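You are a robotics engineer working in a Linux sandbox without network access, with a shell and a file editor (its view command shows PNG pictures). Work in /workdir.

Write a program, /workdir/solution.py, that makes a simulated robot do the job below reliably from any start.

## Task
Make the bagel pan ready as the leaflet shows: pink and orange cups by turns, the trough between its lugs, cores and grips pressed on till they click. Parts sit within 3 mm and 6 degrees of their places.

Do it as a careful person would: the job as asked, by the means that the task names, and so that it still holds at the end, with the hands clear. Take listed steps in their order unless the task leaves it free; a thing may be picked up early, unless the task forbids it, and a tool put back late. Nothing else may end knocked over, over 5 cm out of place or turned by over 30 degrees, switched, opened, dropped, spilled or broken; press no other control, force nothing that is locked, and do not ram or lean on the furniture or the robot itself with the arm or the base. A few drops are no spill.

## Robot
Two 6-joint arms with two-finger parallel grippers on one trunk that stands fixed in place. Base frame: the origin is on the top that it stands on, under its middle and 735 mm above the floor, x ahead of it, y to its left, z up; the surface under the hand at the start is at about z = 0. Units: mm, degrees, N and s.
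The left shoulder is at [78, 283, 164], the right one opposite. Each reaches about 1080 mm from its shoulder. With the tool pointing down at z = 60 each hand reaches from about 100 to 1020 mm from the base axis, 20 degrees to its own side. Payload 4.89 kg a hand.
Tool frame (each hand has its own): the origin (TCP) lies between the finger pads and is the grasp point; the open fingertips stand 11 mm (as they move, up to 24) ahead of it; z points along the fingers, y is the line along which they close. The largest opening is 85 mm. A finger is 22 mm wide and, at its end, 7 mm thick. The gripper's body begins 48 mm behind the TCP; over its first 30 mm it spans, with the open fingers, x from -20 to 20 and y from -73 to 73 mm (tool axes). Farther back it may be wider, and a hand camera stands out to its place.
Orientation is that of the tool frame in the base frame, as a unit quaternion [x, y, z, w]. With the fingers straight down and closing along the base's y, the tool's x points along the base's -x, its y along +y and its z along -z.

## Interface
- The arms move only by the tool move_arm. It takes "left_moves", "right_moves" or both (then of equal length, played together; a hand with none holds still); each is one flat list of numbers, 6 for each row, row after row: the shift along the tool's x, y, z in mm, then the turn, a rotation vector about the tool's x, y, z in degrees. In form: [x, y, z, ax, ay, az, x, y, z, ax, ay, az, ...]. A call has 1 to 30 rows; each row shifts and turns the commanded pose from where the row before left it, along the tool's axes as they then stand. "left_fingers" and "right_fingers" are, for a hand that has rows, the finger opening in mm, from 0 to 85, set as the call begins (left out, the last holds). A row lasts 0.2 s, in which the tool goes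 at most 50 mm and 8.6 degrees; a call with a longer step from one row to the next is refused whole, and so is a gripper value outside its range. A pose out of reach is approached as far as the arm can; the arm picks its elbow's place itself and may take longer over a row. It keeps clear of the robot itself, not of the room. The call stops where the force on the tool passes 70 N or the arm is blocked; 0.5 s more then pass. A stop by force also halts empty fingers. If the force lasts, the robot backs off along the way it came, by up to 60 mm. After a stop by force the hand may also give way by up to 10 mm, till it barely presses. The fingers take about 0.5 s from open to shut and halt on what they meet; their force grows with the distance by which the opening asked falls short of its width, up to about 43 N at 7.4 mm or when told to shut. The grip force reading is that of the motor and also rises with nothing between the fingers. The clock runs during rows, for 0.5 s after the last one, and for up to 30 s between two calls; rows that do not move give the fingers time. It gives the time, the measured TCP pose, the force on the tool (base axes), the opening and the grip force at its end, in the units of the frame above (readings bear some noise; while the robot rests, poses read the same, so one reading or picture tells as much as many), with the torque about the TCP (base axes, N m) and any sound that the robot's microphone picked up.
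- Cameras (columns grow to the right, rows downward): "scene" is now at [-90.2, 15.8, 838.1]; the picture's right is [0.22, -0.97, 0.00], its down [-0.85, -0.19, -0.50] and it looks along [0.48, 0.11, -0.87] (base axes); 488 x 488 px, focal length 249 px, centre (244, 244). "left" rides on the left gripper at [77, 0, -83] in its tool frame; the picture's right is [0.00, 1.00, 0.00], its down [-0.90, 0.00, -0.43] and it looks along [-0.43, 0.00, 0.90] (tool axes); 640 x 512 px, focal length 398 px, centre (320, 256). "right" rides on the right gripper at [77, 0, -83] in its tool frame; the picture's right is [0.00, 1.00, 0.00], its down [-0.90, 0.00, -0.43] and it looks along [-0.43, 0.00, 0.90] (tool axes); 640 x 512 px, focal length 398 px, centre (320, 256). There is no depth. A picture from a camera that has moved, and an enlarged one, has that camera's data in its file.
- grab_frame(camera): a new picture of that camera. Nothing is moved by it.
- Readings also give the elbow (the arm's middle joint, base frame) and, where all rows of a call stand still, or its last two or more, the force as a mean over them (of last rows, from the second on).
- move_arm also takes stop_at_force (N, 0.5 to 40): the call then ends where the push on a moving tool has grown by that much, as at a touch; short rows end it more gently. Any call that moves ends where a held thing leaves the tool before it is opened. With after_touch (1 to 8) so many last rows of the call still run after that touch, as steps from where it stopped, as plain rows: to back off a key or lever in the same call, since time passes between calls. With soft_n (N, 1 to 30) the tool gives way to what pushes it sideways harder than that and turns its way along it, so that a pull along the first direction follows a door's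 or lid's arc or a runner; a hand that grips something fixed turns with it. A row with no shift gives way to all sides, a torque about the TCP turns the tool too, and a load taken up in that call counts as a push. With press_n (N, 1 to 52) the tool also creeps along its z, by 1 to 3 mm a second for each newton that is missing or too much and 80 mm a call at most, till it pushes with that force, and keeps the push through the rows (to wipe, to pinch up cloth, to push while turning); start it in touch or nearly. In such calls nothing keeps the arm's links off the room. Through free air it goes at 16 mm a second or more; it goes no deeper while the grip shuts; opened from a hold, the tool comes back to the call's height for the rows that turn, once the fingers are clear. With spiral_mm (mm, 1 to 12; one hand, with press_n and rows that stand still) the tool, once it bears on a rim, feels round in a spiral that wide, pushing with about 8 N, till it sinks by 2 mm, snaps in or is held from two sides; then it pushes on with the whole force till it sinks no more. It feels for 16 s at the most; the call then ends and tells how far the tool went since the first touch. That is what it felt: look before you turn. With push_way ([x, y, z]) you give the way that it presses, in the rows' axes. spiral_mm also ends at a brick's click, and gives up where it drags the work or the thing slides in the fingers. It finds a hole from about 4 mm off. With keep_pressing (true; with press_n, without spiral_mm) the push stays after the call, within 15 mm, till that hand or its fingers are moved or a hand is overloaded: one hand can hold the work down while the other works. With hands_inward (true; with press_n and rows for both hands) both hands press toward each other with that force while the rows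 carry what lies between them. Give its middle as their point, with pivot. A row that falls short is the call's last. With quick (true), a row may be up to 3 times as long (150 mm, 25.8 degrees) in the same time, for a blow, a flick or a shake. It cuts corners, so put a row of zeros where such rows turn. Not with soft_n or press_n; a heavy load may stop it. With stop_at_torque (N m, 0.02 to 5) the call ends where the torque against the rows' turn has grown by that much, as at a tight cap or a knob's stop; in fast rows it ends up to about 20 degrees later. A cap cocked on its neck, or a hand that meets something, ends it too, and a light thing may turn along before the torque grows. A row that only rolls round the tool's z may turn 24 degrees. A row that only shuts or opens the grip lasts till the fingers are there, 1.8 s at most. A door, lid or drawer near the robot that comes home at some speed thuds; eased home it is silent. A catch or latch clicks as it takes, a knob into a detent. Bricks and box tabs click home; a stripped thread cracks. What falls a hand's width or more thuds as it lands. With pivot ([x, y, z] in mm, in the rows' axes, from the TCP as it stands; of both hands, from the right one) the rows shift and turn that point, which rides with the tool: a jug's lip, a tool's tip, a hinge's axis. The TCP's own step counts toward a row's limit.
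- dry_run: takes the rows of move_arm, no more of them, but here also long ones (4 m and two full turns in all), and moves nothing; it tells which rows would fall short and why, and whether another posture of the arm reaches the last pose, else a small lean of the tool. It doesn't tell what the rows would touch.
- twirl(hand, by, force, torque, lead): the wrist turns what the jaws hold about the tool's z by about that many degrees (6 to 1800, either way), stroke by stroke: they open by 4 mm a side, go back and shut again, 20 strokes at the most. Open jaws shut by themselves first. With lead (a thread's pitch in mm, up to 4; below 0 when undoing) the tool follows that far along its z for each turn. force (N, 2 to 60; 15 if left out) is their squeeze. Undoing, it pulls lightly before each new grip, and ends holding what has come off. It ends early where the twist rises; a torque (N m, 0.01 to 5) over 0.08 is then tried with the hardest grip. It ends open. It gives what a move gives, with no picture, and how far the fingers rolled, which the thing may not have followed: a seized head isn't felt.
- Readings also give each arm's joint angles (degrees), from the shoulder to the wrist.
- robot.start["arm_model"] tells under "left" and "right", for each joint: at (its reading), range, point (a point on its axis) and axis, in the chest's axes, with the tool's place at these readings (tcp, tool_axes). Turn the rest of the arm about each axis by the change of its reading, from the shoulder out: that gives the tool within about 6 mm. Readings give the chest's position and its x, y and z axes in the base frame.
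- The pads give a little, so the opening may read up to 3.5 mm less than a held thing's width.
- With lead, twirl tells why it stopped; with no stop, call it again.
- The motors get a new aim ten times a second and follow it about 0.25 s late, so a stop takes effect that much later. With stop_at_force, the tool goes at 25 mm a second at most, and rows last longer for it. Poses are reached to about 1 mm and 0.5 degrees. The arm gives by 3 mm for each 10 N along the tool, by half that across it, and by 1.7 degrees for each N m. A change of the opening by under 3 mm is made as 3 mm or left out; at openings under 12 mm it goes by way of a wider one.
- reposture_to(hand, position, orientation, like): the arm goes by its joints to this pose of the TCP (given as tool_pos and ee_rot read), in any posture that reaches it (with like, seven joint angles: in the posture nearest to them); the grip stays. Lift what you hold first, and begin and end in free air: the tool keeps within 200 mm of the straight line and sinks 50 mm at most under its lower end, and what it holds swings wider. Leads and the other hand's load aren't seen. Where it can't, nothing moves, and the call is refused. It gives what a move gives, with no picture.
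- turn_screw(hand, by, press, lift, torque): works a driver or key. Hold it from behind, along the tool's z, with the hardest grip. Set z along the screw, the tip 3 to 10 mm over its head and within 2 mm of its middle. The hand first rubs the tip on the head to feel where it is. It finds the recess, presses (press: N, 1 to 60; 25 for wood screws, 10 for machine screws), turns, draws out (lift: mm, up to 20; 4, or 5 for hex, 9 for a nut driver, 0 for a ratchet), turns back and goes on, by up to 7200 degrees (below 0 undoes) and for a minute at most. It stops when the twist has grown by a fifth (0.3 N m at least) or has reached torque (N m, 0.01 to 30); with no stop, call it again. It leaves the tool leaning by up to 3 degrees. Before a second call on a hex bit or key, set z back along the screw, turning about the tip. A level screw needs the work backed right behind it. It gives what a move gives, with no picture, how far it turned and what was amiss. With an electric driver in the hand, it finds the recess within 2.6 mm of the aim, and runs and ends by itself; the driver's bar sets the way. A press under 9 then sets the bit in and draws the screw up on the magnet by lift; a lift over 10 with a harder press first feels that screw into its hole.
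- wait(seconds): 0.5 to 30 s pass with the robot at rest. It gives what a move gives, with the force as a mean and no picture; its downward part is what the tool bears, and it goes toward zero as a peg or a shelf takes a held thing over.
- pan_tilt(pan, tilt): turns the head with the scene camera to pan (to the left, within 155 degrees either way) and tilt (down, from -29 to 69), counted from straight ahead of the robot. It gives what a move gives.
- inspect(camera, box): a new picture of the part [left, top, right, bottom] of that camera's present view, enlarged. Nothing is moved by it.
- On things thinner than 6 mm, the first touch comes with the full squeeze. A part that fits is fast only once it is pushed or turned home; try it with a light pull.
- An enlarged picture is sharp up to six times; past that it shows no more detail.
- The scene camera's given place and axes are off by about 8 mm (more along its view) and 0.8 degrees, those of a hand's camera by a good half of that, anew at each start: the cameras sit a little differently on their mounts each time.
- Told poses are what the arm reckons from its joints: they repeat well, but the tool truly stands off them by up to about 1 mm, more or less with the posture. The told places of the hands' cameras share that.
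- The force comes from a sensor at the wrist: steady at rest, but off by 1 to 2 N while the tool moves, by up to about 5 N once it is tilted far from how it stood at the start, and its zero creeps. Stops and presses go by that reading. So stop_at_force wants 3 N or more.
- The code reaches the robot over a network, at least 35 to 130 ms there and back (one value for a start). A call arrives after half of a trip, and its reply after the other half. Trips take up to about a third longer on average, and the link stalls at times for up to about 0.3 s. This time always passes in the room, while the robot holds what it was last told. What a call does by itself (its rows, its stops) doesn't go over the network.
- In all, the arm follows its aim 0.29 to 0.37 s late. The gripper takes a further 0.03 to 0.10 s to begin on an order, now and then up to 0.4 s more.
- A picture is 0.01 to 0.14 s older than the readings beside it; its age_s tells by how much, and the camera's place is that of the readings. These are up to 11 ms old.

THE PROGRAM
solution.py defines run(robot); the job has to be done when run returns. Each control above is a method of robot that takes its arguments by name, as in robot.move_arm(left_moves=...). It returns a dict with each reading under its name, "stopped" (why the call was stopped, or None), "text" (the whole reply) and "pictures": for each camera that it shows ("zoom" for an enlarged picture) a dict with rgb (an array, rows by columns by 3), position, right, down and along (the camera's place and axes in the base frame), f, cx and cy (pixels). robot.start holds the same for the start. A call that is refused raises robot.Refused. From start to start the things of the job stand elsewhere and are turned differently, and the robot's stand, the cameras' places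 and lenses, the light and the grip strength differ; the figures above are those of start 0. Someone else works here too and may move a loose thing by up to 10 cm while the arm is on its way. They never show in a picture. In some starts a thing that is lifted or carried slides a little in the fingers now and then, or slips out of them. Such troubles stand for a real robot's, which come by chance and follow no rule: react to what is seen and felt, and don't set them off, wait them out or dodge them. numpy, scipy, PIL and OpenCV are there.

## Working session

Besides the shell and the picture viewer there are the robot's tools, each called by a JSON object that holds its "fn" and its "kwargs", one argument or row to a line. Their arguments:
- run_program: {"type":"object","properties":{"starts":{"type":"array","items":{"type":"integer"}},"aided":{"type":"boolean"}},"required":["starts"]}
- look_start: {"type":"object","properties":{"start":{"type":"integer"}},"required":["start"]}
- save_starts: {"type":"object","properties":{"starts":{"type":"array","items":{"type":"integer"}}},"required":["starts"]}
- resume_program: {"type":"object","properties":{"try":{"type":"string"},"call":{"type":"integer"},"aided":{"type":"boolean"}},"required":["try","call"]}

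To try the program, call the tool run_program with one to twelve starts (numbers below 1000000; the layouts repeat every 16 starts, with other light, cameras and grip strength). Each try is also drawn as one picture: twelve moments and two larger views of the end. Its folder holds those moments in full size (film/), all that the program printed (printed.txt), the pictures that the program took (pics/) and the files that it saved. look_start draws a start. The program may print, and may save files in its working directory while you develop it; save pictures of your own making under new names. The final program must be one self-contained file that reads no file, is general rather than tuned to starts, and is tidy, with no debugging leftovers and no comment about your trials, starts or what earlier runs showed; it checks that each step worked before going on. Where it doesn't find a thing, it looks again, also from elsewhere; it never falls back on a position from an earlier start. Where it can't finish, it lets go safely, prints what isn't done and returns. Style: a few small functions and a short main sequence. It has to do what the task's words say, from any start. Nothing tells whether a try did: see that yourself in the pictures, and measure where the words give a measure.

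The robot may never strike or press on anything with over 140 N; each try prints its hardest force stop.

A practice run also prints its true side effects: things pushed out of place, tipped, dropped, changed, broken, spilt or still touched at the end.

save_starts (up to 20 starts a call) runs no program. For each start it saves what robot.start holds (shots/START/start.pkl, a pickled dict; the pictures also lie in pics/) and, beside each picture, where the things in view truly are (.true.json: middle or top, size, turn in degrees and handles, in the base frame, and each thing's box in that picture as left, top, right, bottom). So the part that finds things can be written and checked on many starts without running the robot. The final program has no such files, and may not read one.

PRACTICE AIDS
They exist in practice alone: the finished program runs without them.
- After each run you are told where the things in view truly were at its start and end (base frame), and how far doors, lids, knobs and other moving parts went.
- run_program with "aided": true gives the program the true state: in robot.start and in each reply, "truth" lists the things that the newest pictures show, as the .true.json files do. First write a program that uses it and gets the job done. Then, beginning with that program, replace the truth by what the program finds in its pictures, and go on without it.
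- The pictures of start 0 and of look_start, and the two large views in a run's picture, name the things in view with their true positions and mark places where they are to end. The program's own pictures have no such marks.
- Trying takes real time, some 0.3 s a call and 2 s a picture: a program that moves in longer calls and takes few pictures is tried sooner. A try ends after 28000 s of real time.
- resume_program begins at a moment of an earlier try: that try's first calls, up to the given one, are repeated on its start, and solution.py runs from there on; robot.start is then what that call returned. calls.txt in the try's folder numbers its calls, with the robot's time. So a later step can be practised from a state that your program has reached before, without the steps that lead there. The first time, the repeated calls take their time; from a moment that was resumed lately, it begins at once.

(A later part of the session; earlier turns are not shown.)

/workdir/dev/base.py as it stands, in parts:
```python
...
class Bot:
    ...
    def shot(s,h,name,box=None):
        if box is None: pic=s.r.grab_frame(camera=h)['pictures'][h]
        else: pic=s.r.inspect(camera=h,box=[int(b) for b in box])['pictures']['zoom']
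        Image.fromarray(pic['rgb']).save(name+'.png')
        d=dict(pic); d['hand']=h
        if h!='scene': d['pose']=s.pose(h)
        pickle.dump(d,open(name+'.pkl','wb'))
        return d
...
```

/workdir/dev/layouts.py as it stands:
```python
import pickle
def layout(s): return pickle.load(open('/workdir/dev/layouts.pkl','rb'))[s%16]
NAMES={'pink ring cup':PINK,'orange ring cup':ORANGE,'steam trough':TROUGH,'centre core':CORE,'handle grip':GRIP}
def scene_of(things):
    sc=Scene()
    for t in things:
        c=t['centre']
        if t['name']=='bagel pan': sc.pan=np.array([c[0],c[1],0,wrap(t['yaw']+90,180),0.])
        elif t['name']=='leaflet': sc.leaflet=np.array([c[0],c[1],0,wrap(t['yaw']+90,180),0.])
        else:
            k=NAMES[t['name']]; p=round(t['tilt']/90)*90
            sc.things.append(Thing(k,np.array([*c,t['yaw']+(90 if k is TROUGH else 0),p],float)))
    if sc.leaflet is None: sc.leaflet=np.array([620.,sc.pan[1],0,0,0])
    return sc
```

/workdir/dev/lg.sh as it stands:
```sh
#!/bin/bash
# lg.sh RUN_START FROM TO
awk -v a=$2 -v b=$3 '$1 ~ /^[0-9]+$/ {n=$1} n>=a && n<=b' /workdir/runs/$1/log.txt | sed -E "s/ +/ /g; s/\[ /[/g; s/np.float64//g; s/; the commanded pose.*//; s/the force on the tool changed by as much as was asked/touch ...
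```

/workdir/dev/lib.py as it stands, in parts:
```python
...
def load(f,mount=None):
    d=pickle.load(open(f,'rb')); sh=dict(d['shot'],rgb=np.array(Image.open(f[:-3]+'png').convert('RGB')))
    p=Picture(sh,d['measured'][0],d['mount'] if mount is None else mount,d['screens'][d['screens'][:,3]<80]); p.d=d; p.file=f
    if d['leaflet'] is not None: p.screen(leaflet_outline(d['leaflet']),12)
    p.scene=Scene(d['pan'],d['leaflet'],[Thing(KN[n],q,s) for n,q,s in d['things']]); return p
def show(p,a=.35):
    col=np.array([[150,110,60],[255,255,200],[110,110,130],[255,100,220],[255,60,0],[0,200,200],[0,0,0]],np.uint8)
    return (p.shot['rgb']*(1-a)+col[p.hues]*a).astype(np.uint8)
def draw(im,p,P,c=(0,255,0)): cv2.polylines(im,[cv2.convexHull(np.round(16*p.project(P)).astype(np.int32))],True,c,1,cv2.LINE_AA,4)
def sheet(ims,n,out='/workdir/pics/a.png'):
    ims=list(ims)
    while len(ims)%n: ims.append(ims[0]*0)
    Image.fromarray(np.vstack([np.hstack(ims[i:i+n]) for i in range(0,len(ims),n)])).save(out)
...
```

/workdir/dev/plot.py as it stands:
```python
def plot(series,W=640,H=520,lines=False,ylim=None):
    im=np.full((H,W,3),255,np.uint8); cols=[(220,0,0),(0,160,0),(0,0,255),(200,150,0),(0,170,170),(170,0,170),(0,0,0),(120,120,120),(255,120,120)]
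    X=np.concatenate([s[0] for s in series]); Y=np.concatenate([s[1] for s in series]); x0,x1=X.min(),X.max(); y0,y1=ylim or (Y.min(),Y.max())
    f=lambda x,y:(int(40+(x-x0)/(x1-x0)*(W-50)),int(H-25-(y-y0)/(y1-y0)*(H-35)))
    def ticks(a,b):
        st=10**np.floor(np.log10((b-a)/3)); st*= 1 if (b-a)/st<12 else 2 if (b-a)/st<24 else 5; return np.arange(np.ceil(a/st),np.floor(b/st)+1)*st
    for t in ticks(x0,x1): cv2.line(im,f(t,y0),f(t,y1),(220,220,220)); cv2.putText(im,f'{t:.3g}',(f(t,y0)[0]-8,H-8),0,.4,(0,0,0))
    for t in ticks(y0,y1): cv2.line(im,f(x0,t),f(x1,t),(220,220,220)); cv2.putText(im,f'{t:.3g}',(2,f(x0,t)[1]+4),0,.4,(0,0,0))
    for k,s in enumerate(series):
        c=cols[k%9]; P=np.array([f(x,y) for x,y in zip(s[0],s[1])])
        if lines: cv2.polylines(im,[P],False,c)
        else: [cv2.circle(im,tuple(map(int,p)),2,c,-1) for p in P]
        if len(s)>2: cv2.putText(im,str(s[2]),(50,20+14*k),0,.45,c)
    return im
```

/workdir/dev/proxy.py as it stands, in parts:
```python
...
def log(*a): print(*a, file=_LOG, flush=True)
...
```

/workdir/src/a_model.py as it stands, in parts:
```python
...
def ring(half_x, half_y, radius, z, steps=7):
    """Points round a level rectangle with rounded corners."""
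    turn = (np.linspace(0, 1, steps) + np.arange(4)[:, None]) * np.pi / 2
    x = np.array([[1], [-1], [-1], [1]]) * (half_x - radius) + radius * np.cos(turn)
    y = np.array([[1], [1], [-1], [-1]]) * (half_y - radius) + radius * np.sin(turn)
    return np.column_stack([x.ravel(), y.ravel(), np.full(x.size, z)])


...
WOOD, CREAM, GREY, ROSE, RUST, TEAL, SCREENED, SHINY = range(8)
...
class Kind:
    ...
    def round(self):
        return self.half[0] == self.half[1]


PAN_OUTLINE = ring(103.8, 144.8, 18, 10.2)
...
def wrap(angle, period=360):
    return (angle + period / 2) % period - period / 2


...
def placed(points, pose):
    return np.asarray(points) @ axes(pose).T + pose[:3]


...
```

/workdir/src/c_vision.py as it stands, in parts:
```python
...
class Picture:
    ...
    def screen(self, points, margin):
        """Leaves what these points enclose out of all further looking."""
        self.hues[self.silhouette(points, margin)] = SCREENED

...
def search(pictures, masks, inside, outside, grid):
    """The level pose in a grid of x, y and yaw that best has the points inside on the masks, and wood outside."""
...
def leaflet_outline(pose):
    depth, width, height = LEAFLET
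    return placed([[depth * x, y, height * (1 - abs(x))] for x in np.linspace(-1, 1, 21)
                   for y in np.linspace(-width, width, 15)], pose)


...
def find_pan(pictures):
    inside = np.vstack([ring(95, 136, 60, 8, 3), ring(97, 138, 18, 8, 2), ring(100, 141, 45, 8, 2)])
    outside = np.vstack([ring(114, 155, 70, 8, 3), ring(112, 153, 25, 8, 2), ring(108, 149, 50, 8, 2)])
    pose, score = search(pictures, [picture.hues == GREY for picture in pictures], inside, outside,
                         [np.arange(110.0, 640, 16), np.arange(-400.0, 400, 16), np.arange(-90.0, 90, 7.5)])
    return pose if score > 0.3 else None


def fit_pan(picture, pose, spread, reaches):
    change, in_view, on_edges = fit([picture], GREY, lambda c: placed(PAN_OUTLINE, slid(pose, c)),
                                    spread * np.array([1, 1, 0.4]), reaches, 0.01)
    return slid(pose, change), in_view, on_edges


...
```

View /workdir/pics/a.png

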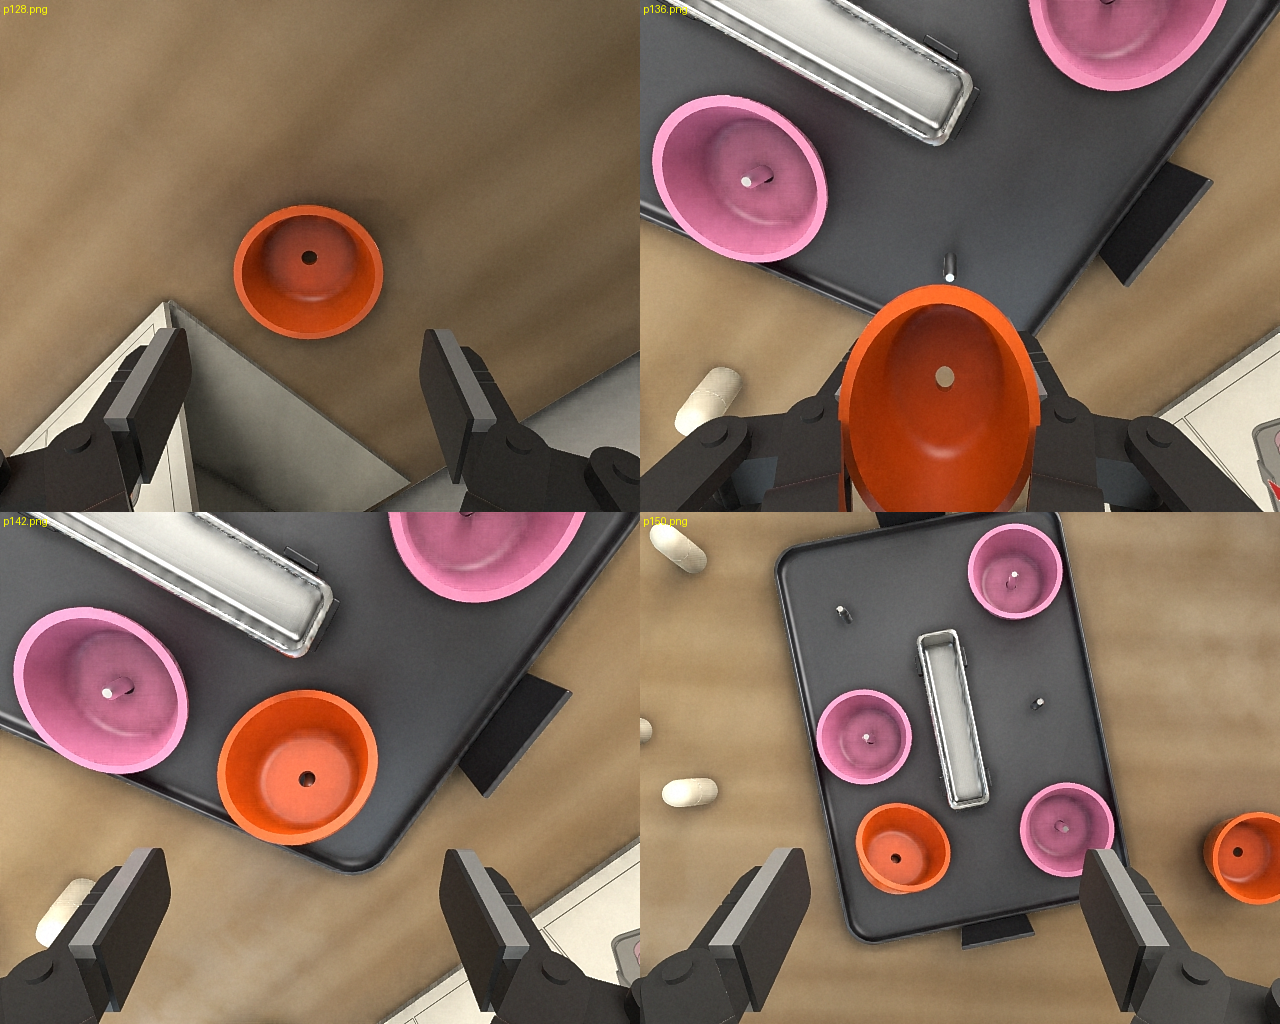

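```bash
cd /workdir && dev/lg.sh 026_start33 362 378 200 | grep -v "^seated"; echo; dev/lg.sh 026_start35 425 441 200| grep -v "^seated"; echo; dev/lg.sh 026_start47 353 369 200| grep -v "^seated"
```

```text
362 t539.8 right n20 {f: 73.0} [528.5, -363.1, 76.8] F [0.2, 0.7, 0.4] w 73.2 0.0
MOVE grip right [534.06 -352.7 9. 238.3 90. ] [527.67 -363.06 22.54 -121.7 55. ] -> [520. -375. 13. -60. 0.] [513.23 -363.27 25.17 -60. -35. ] None 30
363 look right [527.92 -363.07 76.62 -121.69 55. ] handle grip [534.0, -353.0, 9.0] yaw 58.0 tilt 90 rel [-48.97 -0.48 48.28]
364 t541.4 right n2 {} [528.7, -361.3, 76.6] F [0.5, 0.5, -0.2] w 73.2 0.1
365 t544.5 right n12 {stop: 7} [528.6, -361.4, 23.0] F [0.2, 0.2, 0.2] w 73.2 0.0
366 t546.0 right n3 {f: 0.0} [528.5, -361.6, 23.2] F [0.2, 0.2, 0.6] w 62.1 40.0
367 t547.3 right n3 {f: 0.0} [528.4, -361.6, 23.2] F [0.2, -0.1, 0.4] w 62.1 40.5
368 t548.9 right n4 {} [528.5, -361.7, 76.8] F [0.4, 0.3, -0.9] w 62.1 39.8
370 t552.7 right n16 {} [514.4, -361.3, 79.4] F [-0.2, -0.4, -0.7] w 0.0 31.1 stopped in row 15 : the held thing left the tool
TROUBLE0 stopped in row 15 : the held thing left the tool
371 t553.8 right n2 {} [514.3, -361.3, 79.2] F [0.2, -0.8, -0.4] w 0.0 31.1
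372 t555.5 right n3 {f: 69.0} [514.3, -361.2, 79.2] F [-0.3, -1.3, -0.4] w 69.7 0.0
373 t556.7 right n2 {} [514.3, -361.3, 79.2] F [-0.2, -1.1, -0.6] w 69.7 0.1
374 t558.2 right n3 {f: 85.0} [514.3, -361.3, 79.2] F [0.0, -0.7, -0.6] w 85.3 0.0
375 look right [514.35 -361.3 79.3 -61.75 -33.35] handle grip [521.0, -341.0, 9.0] yaw 139.0 tilt 90 rel [50.9 15.3 50.59]
TROUBLE stopped in row 15 : the held thing left the tool
377 t562.0 right n13 {f: 85.0} [396.0, -30.4, 180.6] F [-2.2, -0.1, 1.4] w 85.3 0.0
378 look right [396.59 -30.6 180.12 -0. 24.99] centre core [387.0, -26.0, 26.0] yaw -102.0 tilt 0 rel [-57.07 4.4 143.96]
refind [327.37 -30.49 0. 4.52 0. ] 0.73 0.91

425 look right [-5.7 -309.5 78.5 126.36 49.74] centre core [0.0, -317.0, 10.0] yaw -144.0 tilt 90 rel [-46.18 0.14 51.46]
426 t647.3 right n2 {} [-6.7, -309.0, 80.6] F [0.3, -0.8, 0.5] w 85.2 0.1
427 t650.5 right n12 {stop: 7} [-6.5, -309.5, 25.8] F [0.1, -1.4, 0.9] w 85.2 0.1
428 t652.9 right n3 {f: 0.0} [-6.5, -309.5, 25.6] F [0.3, -1.5, 0.9] w 30.7 20.8
429 t654.3 right n3 {f: 0.0} [-6.5, -309.5, 25.6] F [0.3, -1.6, 0.7] w 30.7 20.7
430 t656.0 right n5 {} [-21.2, -289.1, 30.7] F [0.6, -1.9, 0.5] w 30.7 21.4
431 t657.6 right n4 {} [-21.3, -289.3, 79.6] F [-0.3, -0.7, 0.4] w 31.3 20.6
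433 t661.8 right n19 {} [169.4, -232.4, 80.4] F [-0.7, -2.0, -0.6] w 0.0 17.0 stopped in row 17 : the held thing left the tool
TROUBLE0 stopped in row 17 : the held thing left the tool
434 t663.0 right n2 {} [169.3, -232.3, 80.4] F [-0.6, -1.8, -0.7] w 0.0 17.4
435 t664.5 right n3 {f: 41.0} [169.3, -232.3, 80.4] F [-0.6, -1.7, -0.8] w 41.2 0.2
436 t665.7 right n2 {} [169.3, -232.3, 80.4] F [-0.5, -1.7, -0.3] w 41.2 0.1
437 t667.5 right n3 {f: 85.0} [169.3, -232.3, 80.4] F [-0.7, -1.8, -0.8] w 85.2 0.1
438 look right [169.35 -232.35 80.4 9.26 50.05] centre core [178.0, -287.0, 9.0] yaw 57.0 tilt 90 rel [-54.56 -55.39 46.05]
TROUBLE stopped in row 17 : the held thing left the tool
440 t670.6 right n9 {f: 85.0} [307.2, 3.1, 179.9] F [0.4, -0.9, -0.4] w 85.2 0.0
441 look right [307.76 3. 179.91 0.07 25.05] centre core [298.0, 6.0, 26.0] yaw -65.0 tilt 0 rel [-57.17 2.8 143.19]
refind [237.84 3.16 0. 2.08 0. ] 0.63 0.81

353 t491.7 right n15 {f: 30.0} [411.9, -244.4, 83.6] F [2.0, 1.3, -1.2] w 30.0 0.1
MOVE core right [412.44 -236.64 9.5 -89.12 90. ] [412.56 -244.71 29.4 90.88 -30. ] -> [395. -250. 17. 90. 0.] [395. -269.9 25.07 -90. 60. ] None 20
354 look right [412.36 -244.62 83.46 90.84 -30.1 ] centre core [412.0, -236.0, 10.0] yaw -89.0 tilt 90 rel [29.92 -0.17 67.77]
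355 t493.3 right n2 {} [411.9, -244.3, 83.7] F [1.9, 1.1, -1.5] w 30.0 0.2
356 t496.5 right n12 {stop: 7} [412.7, -243.4, 29.3] F [2.0, 0.6, -1.0] w 30.0 0.0
357 t498.0 right n3 {f: 0.0} [412.7, -243.5, 29.5] F [1.9, 0.8, -1.0] w 16.8 28.4
358 t499.3 right n3 {f: 0.0} [412.7, -243.5, 29.5] F [1.7, 0.7, -0.9] w 16.8 27.4
359 t500.8 right n4 {} [412.2, -242.6, 82.7] F [1.7, 0.6, -1.8] w 16.8 27.4
361 t503.3 right n29 {} [408.5, -250.5, 89.3] F [-0.1, 0.3, -0.2] w 0.0 22.1 stopped in row 10 : the held thing left the tool
TROUBLE0 stopped in row 10 : the held thing left the tool
362 t504.5 right n2 {} [408.5, -250.7, 89.2] F [-0.1, 0.3, -0.1] w 0.0 22.4
363 t505.9 right n3 {f: 26.0} [408.5, -250.7, 89.2] F [-0.1, 0.5, -0.1] w 26.0 0.1
364 t507.0 right n2 {} [408.5, -250.7, 89.2] F [-0.1, 0.4, 0.0] w 26.0 0.0
365 t508.7 right n3 {f: 85.0} [408.5, -250.7, 89.1] F [-0.2, 0.4, 0.0] w 85.2 0.0
366 look right [408.5 -250.6 89.25 33.18 -0.14] centre core [441.0, -238.0, 9.0] yaw 101.0 tilt 90 rel [-33.94 -7.3 80.17]
TROUBLE stopped in row 10 : the held thing left the tool
368 t511.6 right n8 {f: 85.0} [448.7, -26.4, 179.6] F [-1.7, -0.4, 0.1] w 85.2 0.1
369 look right [448.61 -26.39 179.82 -0.03 25.02] centre core [440.0, -29.0, 26.0] yaw -105.0 tilt 0 rel [-57.21 -2.55 142.81]
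refind [379.42 -25.88 0. -2.33 0. ] 0.79 0.88
```

```bash
cd /workdir && dev/lg.sh 026_start32 372 412 190 | grep -v "n[2-4] {\(f: [0-9.]*\)\?} "; echo; dev/lg.sh 026_start47 48 112 190 | grep -v "n[2-6] {\(f: [0-9.]*\|stop: 7\)\?} " | head -40
```

```text
372 t530.2 right n20 {stop: 8} [327.0, 263.0, 65.8] F [-0.2, -2.2, 1.2] w 61.9 25.2 stopped in row 9 : touch
insert grip (0, 0) [0.03 -0.74 16. 0.07 -0.21]
376 look right [326.77 263.88 81.98 -89.42 19.99] handle grip [327.0, 268.0, 65.0] yaw -89.0 tilt 2 rel [-2.38 0.68 17.65]
377 t534.0 right n3 {stop: 7} [327.3, 264.7, 72.8] F [-0.1, -0.8, 1.3] w 61.9 24.8
378 t536.1 right n20 {stop: 8} [327.4, 263.5, 68.6] F [-0.1, -2.0, 0.8] w 61.9 24.8 stopped in row 8 : touch
insert grip (0, 0) [0.43 -0.24 18.8 0.12 0.28]
381 t540.5 right n13 {} [397.0, 121.3, 180.6] F [-0.4, -0.3, 0.2] w 61.9 25.3
382 look right [397.73 121.07 180.12 -0.03 24.99] handle grip [391.0, 121.0, 163.0] yaw 0.0 tilt 7 rel [-1.99 -0.27 18.49]
refind [342.71 131.17 0. -11.78 0. ] 0.57 0.12
384 t543.0 right n6 {} [397.3, 162.0, 269.9] F [-0.4, -0.5, 0.2] w 61.9 25.7
385 look right [397.86 161.46 269.41 29.95 25.04] handle grip [393.0, 159.0, 253.0] yaw 30.0 tilt 8 rel [-2.45 -0.43 17.52]
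refind [368.46 161.87 0. -89.64 0. ] 0.51 0.49
387 t546.8 right n13 {} [367.3, 51.6, 269.7] F [0.2, -0.3, 0.6] w 61.9 24.2
388 look right [368.23 51.36 269.35 -59.99 24.98] handle grip [365.0, 56.0, 252.0] yaw -60.0 tilt 7 rel [-2.96 0.21 18.14]
refind [295.99 125.08 0. -45.71 0. ] 0.7 0.1
TROUBLE0 the pan was not found again
391 t551.3 right n11 {} [568.1, -229.2, 82.2] F [-0.5, -0.4, 1.4] w 61.9 24.7
392 look right [568.75 -228.78 81.92 -105.07 20.03] handle grip [569.0, -225.0, 64.0] yaw -105.0 tilt 3 rel [-2.23 -0.19 18.57]
393 t556.3 right n22 {stop: 4} [568.6, -229.5, 31.0] F [-0.2, -0.6, 2.4] w 61.9 24.9 stopped in row 20 : touch
397 look right [568.42 -229.53 81.86 -105.32 19.95] handle grip [570.0, -225.0, 13.0] yaw -105.0 tilt 0 rel [-18.6 0.54 66.53]
TROUBLE the pan was not found again
399 t565.0 right n16 {f: 85.0} [368.9, -369.8, 299.4] F [-0.2, 0.3, 0.6] w 85.1 0.1
401 t567.4 left n8 {f: 85.0} [397.2, 120.4, 179.1] F [1.1, -0.9, 0.2] w 85.1 0.1
402 look left [397.79 120.8 179.67 -0. 25.02] centre core [388.0, 121.0, 26.0] yaw -89.0 tilt 0 rel [-56.54 0.6 142.57]
refind [293.06 127.58 0. -46.33 0. ] 0.6 0.07
404 t570.6 left n10 {f: 85.0} [368.0, 191.0, 268.8] F [0.8, -0.7, -1.1] w 85.1 0.0
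405 look left [368.44 190.79 269.08 60. 24.99] centre core [387.0, 209.0, 26.0] yaw -147.0 tilt 0 rel [-125.18 -6.35 209.59]
refind [328.14 120.64 0. 0.45 0. ] 0.89 0.92
seated trough [-0.46 -0.55 0. 0.28 0. ] 0.98 0.0
seated pink cup [0.47 -0.26 0. -0.36 0. ] 1.0 0.0
seated pink cup [0.29 -0.56 0. -0.29 0. ] 1.0 0.0
seated pink cup [-0.3 0.05 0. 0.19 0. ] 1.0 0.0
seated orange cup [0.76 -0.59 0. 0.04 0. ] 1.0 0.0
seated orange cup [0.15 0.13 0. -0.06 0. ] 1.0 0.0
seated orange cup [-0.43 -0.27 0. 0.31 0. ] 1.0 0.0
407 t574.1 left n10 {f: 85.0} [369.4, 370.4, 299.8] F [1.0, -0.8, -1.1] w 85.1 0.1
409 t578.0 right n16 {f: 73.0} [568.2, -228.4, 82.3] F [-0.5, -0.8, 1.7] w 73.2 0.0
MOVE grip right [569.62 -225.6 13. 74.59 0. ] [568.77 -228.68 27.8 -105.41 20. ] -> [326.98 267.14 35. 90.45 0. ] [327.01 263.93 49.8 -89.55 20. ] (0, 146.5, 22, 90) 69
410 look right [568.6 -228.6 81.95 -105.4 20.07] handle grip [570.0, -225.0, 13.0] yaw -105.0 tilt 0 rel [-20.43 0.75 66.33]
412 t582.6 right n12 {stop: 7} [568.7, -228.5, 27.6] F [-0.3, -0.7, 1.8] w 73.2 0.0

48 t67.8 right n13 {f: 39.0} [402.0, -354.9, 87.9] F [-0.4, 0.3, 0.9] w 38.8 0.2
MOVE trough right [403.21 -354.58 12. -2.52 0. ] [403.21 -354.58 33.63 87.48 0. ] -> [378.99 -26.89 16. -2.27 0. ] [378.99 -26.89 37.63 87.73 0. ] (0, 0, 4.0, 0) 11
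49 look right [402.85 -354.68 87.71 87.56 0.05] steam trough [403.0, -355.0, 12.0] yaw -93.0 tilt 0 rel [-0.16 -1.43 75.89]
51 t72.1 right n12 {stop: 7} [403.6, -355.1, 46.4] F [0.1, 0.0, 1.7] w 38.8 0.0 stopped in row 11 : touch
55 look right [403.42 -355.04 87.62 85.7 0.08] centre core [343.0, -373.0, 17.0] yaw -79.0 tilt 0 rel [22.45 58.58 70.44]
TROUBLE the fingers did not get hold of the trough
57 t80.6 right n13 {f: 85.0} [447.4, -27.2, 181.3] F [-1.4, -0.2, 0.2] w 85.2 0.0
58 look right [448.28 -26.98 180.33 -0.01 24.99] bagel pan [380.0, -27.0, 20.0] yaw -92.0 tilt 0 rel [-6.96 -0.49 174.68]
refind [379.63 -25.68 0. -2.25 0. ] 0.9 0.86
60 t84.9 right n14 {f: 39.0} [403.1, -355.3, 87.0] F [-0.3, 1.0, -0.1] w 39.2 0.1
MOVE trough right [403.18 -354.92 12. -4.1 0. ] [403.18 -354.92 33.63 -94.1 0. ] -> [379.63 -25.68 16. -2.25 0. ] [379.63 -25.68 37.63 -92.25 0. ] (0, 0, 4.0, 0) 11
61 look right [403.16 -355.03 87.44 -94.04 0.1 ] centre core [343.0, -373.0, 17.0] yaw -79.0 tilt 0 rel [-22.13 -58.75 69.89]
TROUBLE the trough is not where it was
63 t89.1 right n14 {f: 85.0} [448.8, -25.3, 179.3] F [-1.7, -0.2, 0.8] w 84.8 0.1
64 look right [449.15 -25.56 179.73 0.03 24.99] bagel pan [380.0, -27.0, 20.0] yaw -92.0 tilt 0 rel [-4.84 -1.98 173.45]
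refind [379.37 -25.85 0. -2.32 0. ] 0.91 0.84
66 t93.4 right n14 {f: 39.0} [391.4, -413.1, 88.3] F [-0.4, 0.8, -0.1] w 38.8 0.1
MOVE trough right [391.17 -412.92 12. -1.25 0. ] [391.17 -412.92 33.63 88.75 0. ] -> [379.37 -25.85 16. -2.32 0. ] [379.37 -25.85 37.63 87.68 0. ] (0, 0, 4.0, 0) 11
67 look right [391.24 -412.98 87.83 88.79 -0.02] steam trough [391.0, -414.0, 12.0] yaw -91.0 tilt 0 rel [1.02 0.49 76.3 ]
69 t98.1 right n12 {stop: 7} [391.2, -413.9, 34.0] F [-0.5, 0.7, 0.6] w 38.8 0.0
74 t105.2 right n11 {} [378.1, -25.5, 87.5] F [-0.8, -0.1, -0.6] w 28.1 27.9
75 look right [378.99 -25.63 87.85 87.7 0. ] steam trough [378.0, -25.0, 61.0] yaw -92.0 tilt 0 rel [-0.5 -0.03 26.5 ]
76 t108.1 right n9 {stop: 7} [378.6, -25.2, 50.6] F [-0.3, -0.1, 0.2] w 28.1 28.2
77 t109.2 right n12 {stop: 4} [378.6, -25.0, 49.8] F [-0.1, -0.3, 0.5] w 28.1 27.7 stopped in row 2 : touch
insert trough (0, 0) [-0.94 0.69 11.8 -0.03 0. ]
81 look right [379.68 -25.63 87.88 87.75 -0. ] steam trough [380.0, -25.0, 61.0] yaw -92.0 tilt 0 rel [-0.5 0.1 26.6]
82 t114.4 right n9 {stop: 7} [379.8, -26.3, 50.1] F [-0.7, 0.3, 0.1] w 28.1 28.0
83 t115.5 right n12 {stop: 4} [379.9, -26.2, 49.7] F [-0.4, 0.1, 0.8] w 28.1 27.6 stopped in row 3 : touch
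insert trough (0, 0) [0.32 -0.51 11.7 -0.05 -0.09]
87 look right [379.64 -25.78 88.09 87.76 0. ] steam trough [380.0, -26.0, 61.0] yaw -92.0 tilt 0 rel [-0.01 -0.35 27.3 ]
88 t120.8 right n9 {stop: 7} [379.8, -25.8, 49.6] F [-0.1, 0.0, 0.2] w 28.1 27.9
89 t122.0 right n12 {stop: 4} [380.0, -25.5, 49.4] F [-0.3, 0.4, 1.8] w 28.1 28.1 stopped in row 3 : touch
insert trough (0, 0) [0.44 0.19 11.4 0.11 -0.08]
92 t126.9 right n14 {} [449.5, -25.5, 179.9] F [-1.4, 0.1, -0.3] w 28.1 27.7
93 look right [449.3 -25.75 179.91 0.01 25.05] steam trough [439.0, -26.0, 155.0] yaw -180.0 tilt 25 rel [-1.09 -0.45 27. ]
refind [379.52 -25.77 0. -2.27 0. ] 0.84 0.85
95 t131.0 right n14 {} [378.8, -25.3, 87.9] F [0.3, 0.8, -0.4] w 28.1 27.7
96 look right [379.33 -25.57 87.97 87.77 -0.03] steam trough [379.0, -25.0, 61.0] yaw -92.0 tilt 0 rel [-0.27 -0.07 26.9 ]
97 t133.8 right n9 {stop: 7} [379.2, -25.8, 50.1] F [-0.1, 0.7, -0.1] w 28.1 27.8
98 t134.9 right n12 {stop: 4} [379.5, -25.6, 49.6] F [0.0, 0.7, 1.0] w 28.1 27.9 stopped in row 3 : touch
```

```bash
cd /workdir && cat > dev/v17.py <<'E'
exec(open('/workdir/dev/lib.py').read())
ims=[]
for f in sys.argv[1:]:
    p=load(f); im=show(p,.45); draw(im,p,placed(PAN_OUTLINE,p.scene.pan),(255,255,0)); r=find_pan([p])
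    if r is not None: draw(im,p,placed(PAN_OUTLINE,r))
    print(r,fit_pan(p,p.scene.pan,5,(14,9,5,2,1.5))); ims+=[p.shot['rgb'],im]
sheet(ims,2)
E
python3 dev/v17.py runs/026_start32/p402.pkl runs/026_start32/p388.pkl
```

```text
[293.11 128.     0.   -45.83   0.  ] (array([328.17, 120.3 ,   0.  ,   0.48,   0.  ]), np.float64(0.7688442211055276), np.float64(0.9015804011970963))
[326.89 120.89   0.     0.     0.  ] (array([328.25, 120.82,   0.  ,   0.56,   0.  ]), np.float64(0.6533333333333333), np.float64(0.9529056955131254))
```

View /workdir/pics/a.png

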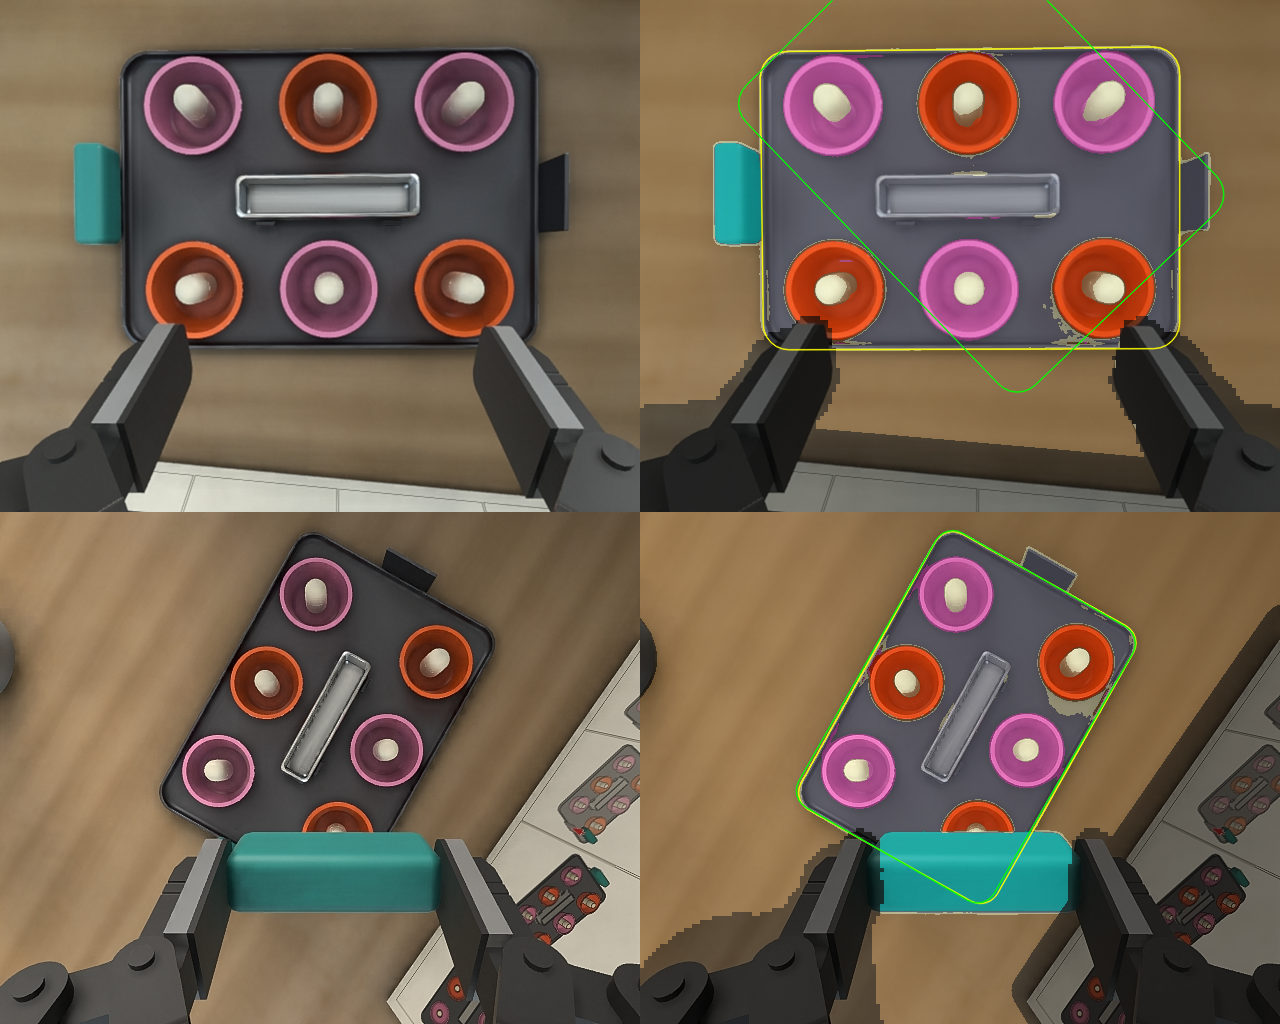

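```bash
cd /workdir && cat > dev/t8.py <<'E'
exec(open('/workdir/dev/lib.py').read())
import re
def find_pan2(pictures):
    inside = np.vstack([ring(95, 136, 60, 8, 3), ring(97, 138, 18, 8, 2), ring(100, 141, 45, 8, 2)])
    outside = np.vstack([ring(114, 155, 70, 8, 3), ring(112, 153, 25, 8, 2), ring(108, 149, 50, 8, 2)])
    pose, score = search(pictures, [np.isin(picture.hues, [GREY, ROSE, RUST]) for picture in pictures], inside, outside,
                         [np.arange(110.0, 640, 16), np.arange(-400.0, 400, 16), np.arange(-90.0, 90, 7.5)])
    return pose if score > 0.3 else None
def err(a,b): return 999 if a is None else round(float(np.hypot(*(a-b)[:2])+abs(wrap(a[3]-b[3],180))))
for run in sorted(glob.glob(f'runs/{sys.argv[1]}_start*')):
    L=open(run+'/log.txt').read().split('\n'); looks=[int(l.split()[0]) for l in L if re.match(r'\d+ look',l)]
    rev=[int(L[i-1].split()[0]) for i,l in enumerate(L) if l.startswith('refind')]
    ref=pickle.load(open(f'{run}/p{looks[14]:03d}.pkl','rb'))
    ps=[load(f'{run}/p{n:03d}.pkl') for n in looks[:4]]
    for p in ps: p.screen(leaflet_outline(ref['leaflet']),15)
    out=[(err(find_pan(ps),ref['pan']),err(find_pan2(ps),ref['pan']))]
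    for n in rev[-3:]:
        p=load(f'{run}/p{n:03d}.pkl'); out.append((err(find_pan([p]),p.scene.pan),err(find_pan2([p]),p.scene.pan)))
    print(run,out)
E
(python3 dev/t8.py 023 > /tmp/o1 &  python3 dev/t8.py 026 > /tmp/o2; wait); cat /tmp/o1 /tmp/o2
```

```text
runs/023_start12 [(5, 5)]
runs/023_start13 [(5, 5)]
runs/023_start14 [(4, 4)]
runs/023_start15 [(7, 7)]
runs/023_start36 [(6, 6)]
runs/023_start37 [(8, 8)]
runs/023_start40 [(4, 4)]
runs/023_start43 [(5, 5)]
runs/026_start32 [(11, 11), (82, 2), (2, 2), (2, 2)]
runs/026_start33 [(6, 6), (1, 1), (2, 3), (4, 4)]
runs/026_start34 [(6, 6), (3, 2), (3, 2), (3, 3)]
runs/026_start35 [(5, 5), (1, 3), (3, 2), (3, 2)]
runs/026_start38 [(5, 5), (4, 4), (4, 4), (2, 2)]
runs/026_start39 [(7, 7), (2, 2), (3, 3), (2, 3)]
runs/026_start41 [(4, 4), (3, 1), (6, 6), (5, 4)]
runs/026_start47 [(1, 1), (2, 2), (2, 2), (4, 4)]
runs/026_start53 [(2, 2), (5, 5), (4, 6), (4, 2)]
runs/026_start59 [(6, 6), (2, 3), (4, 2), (4, 4)]
```

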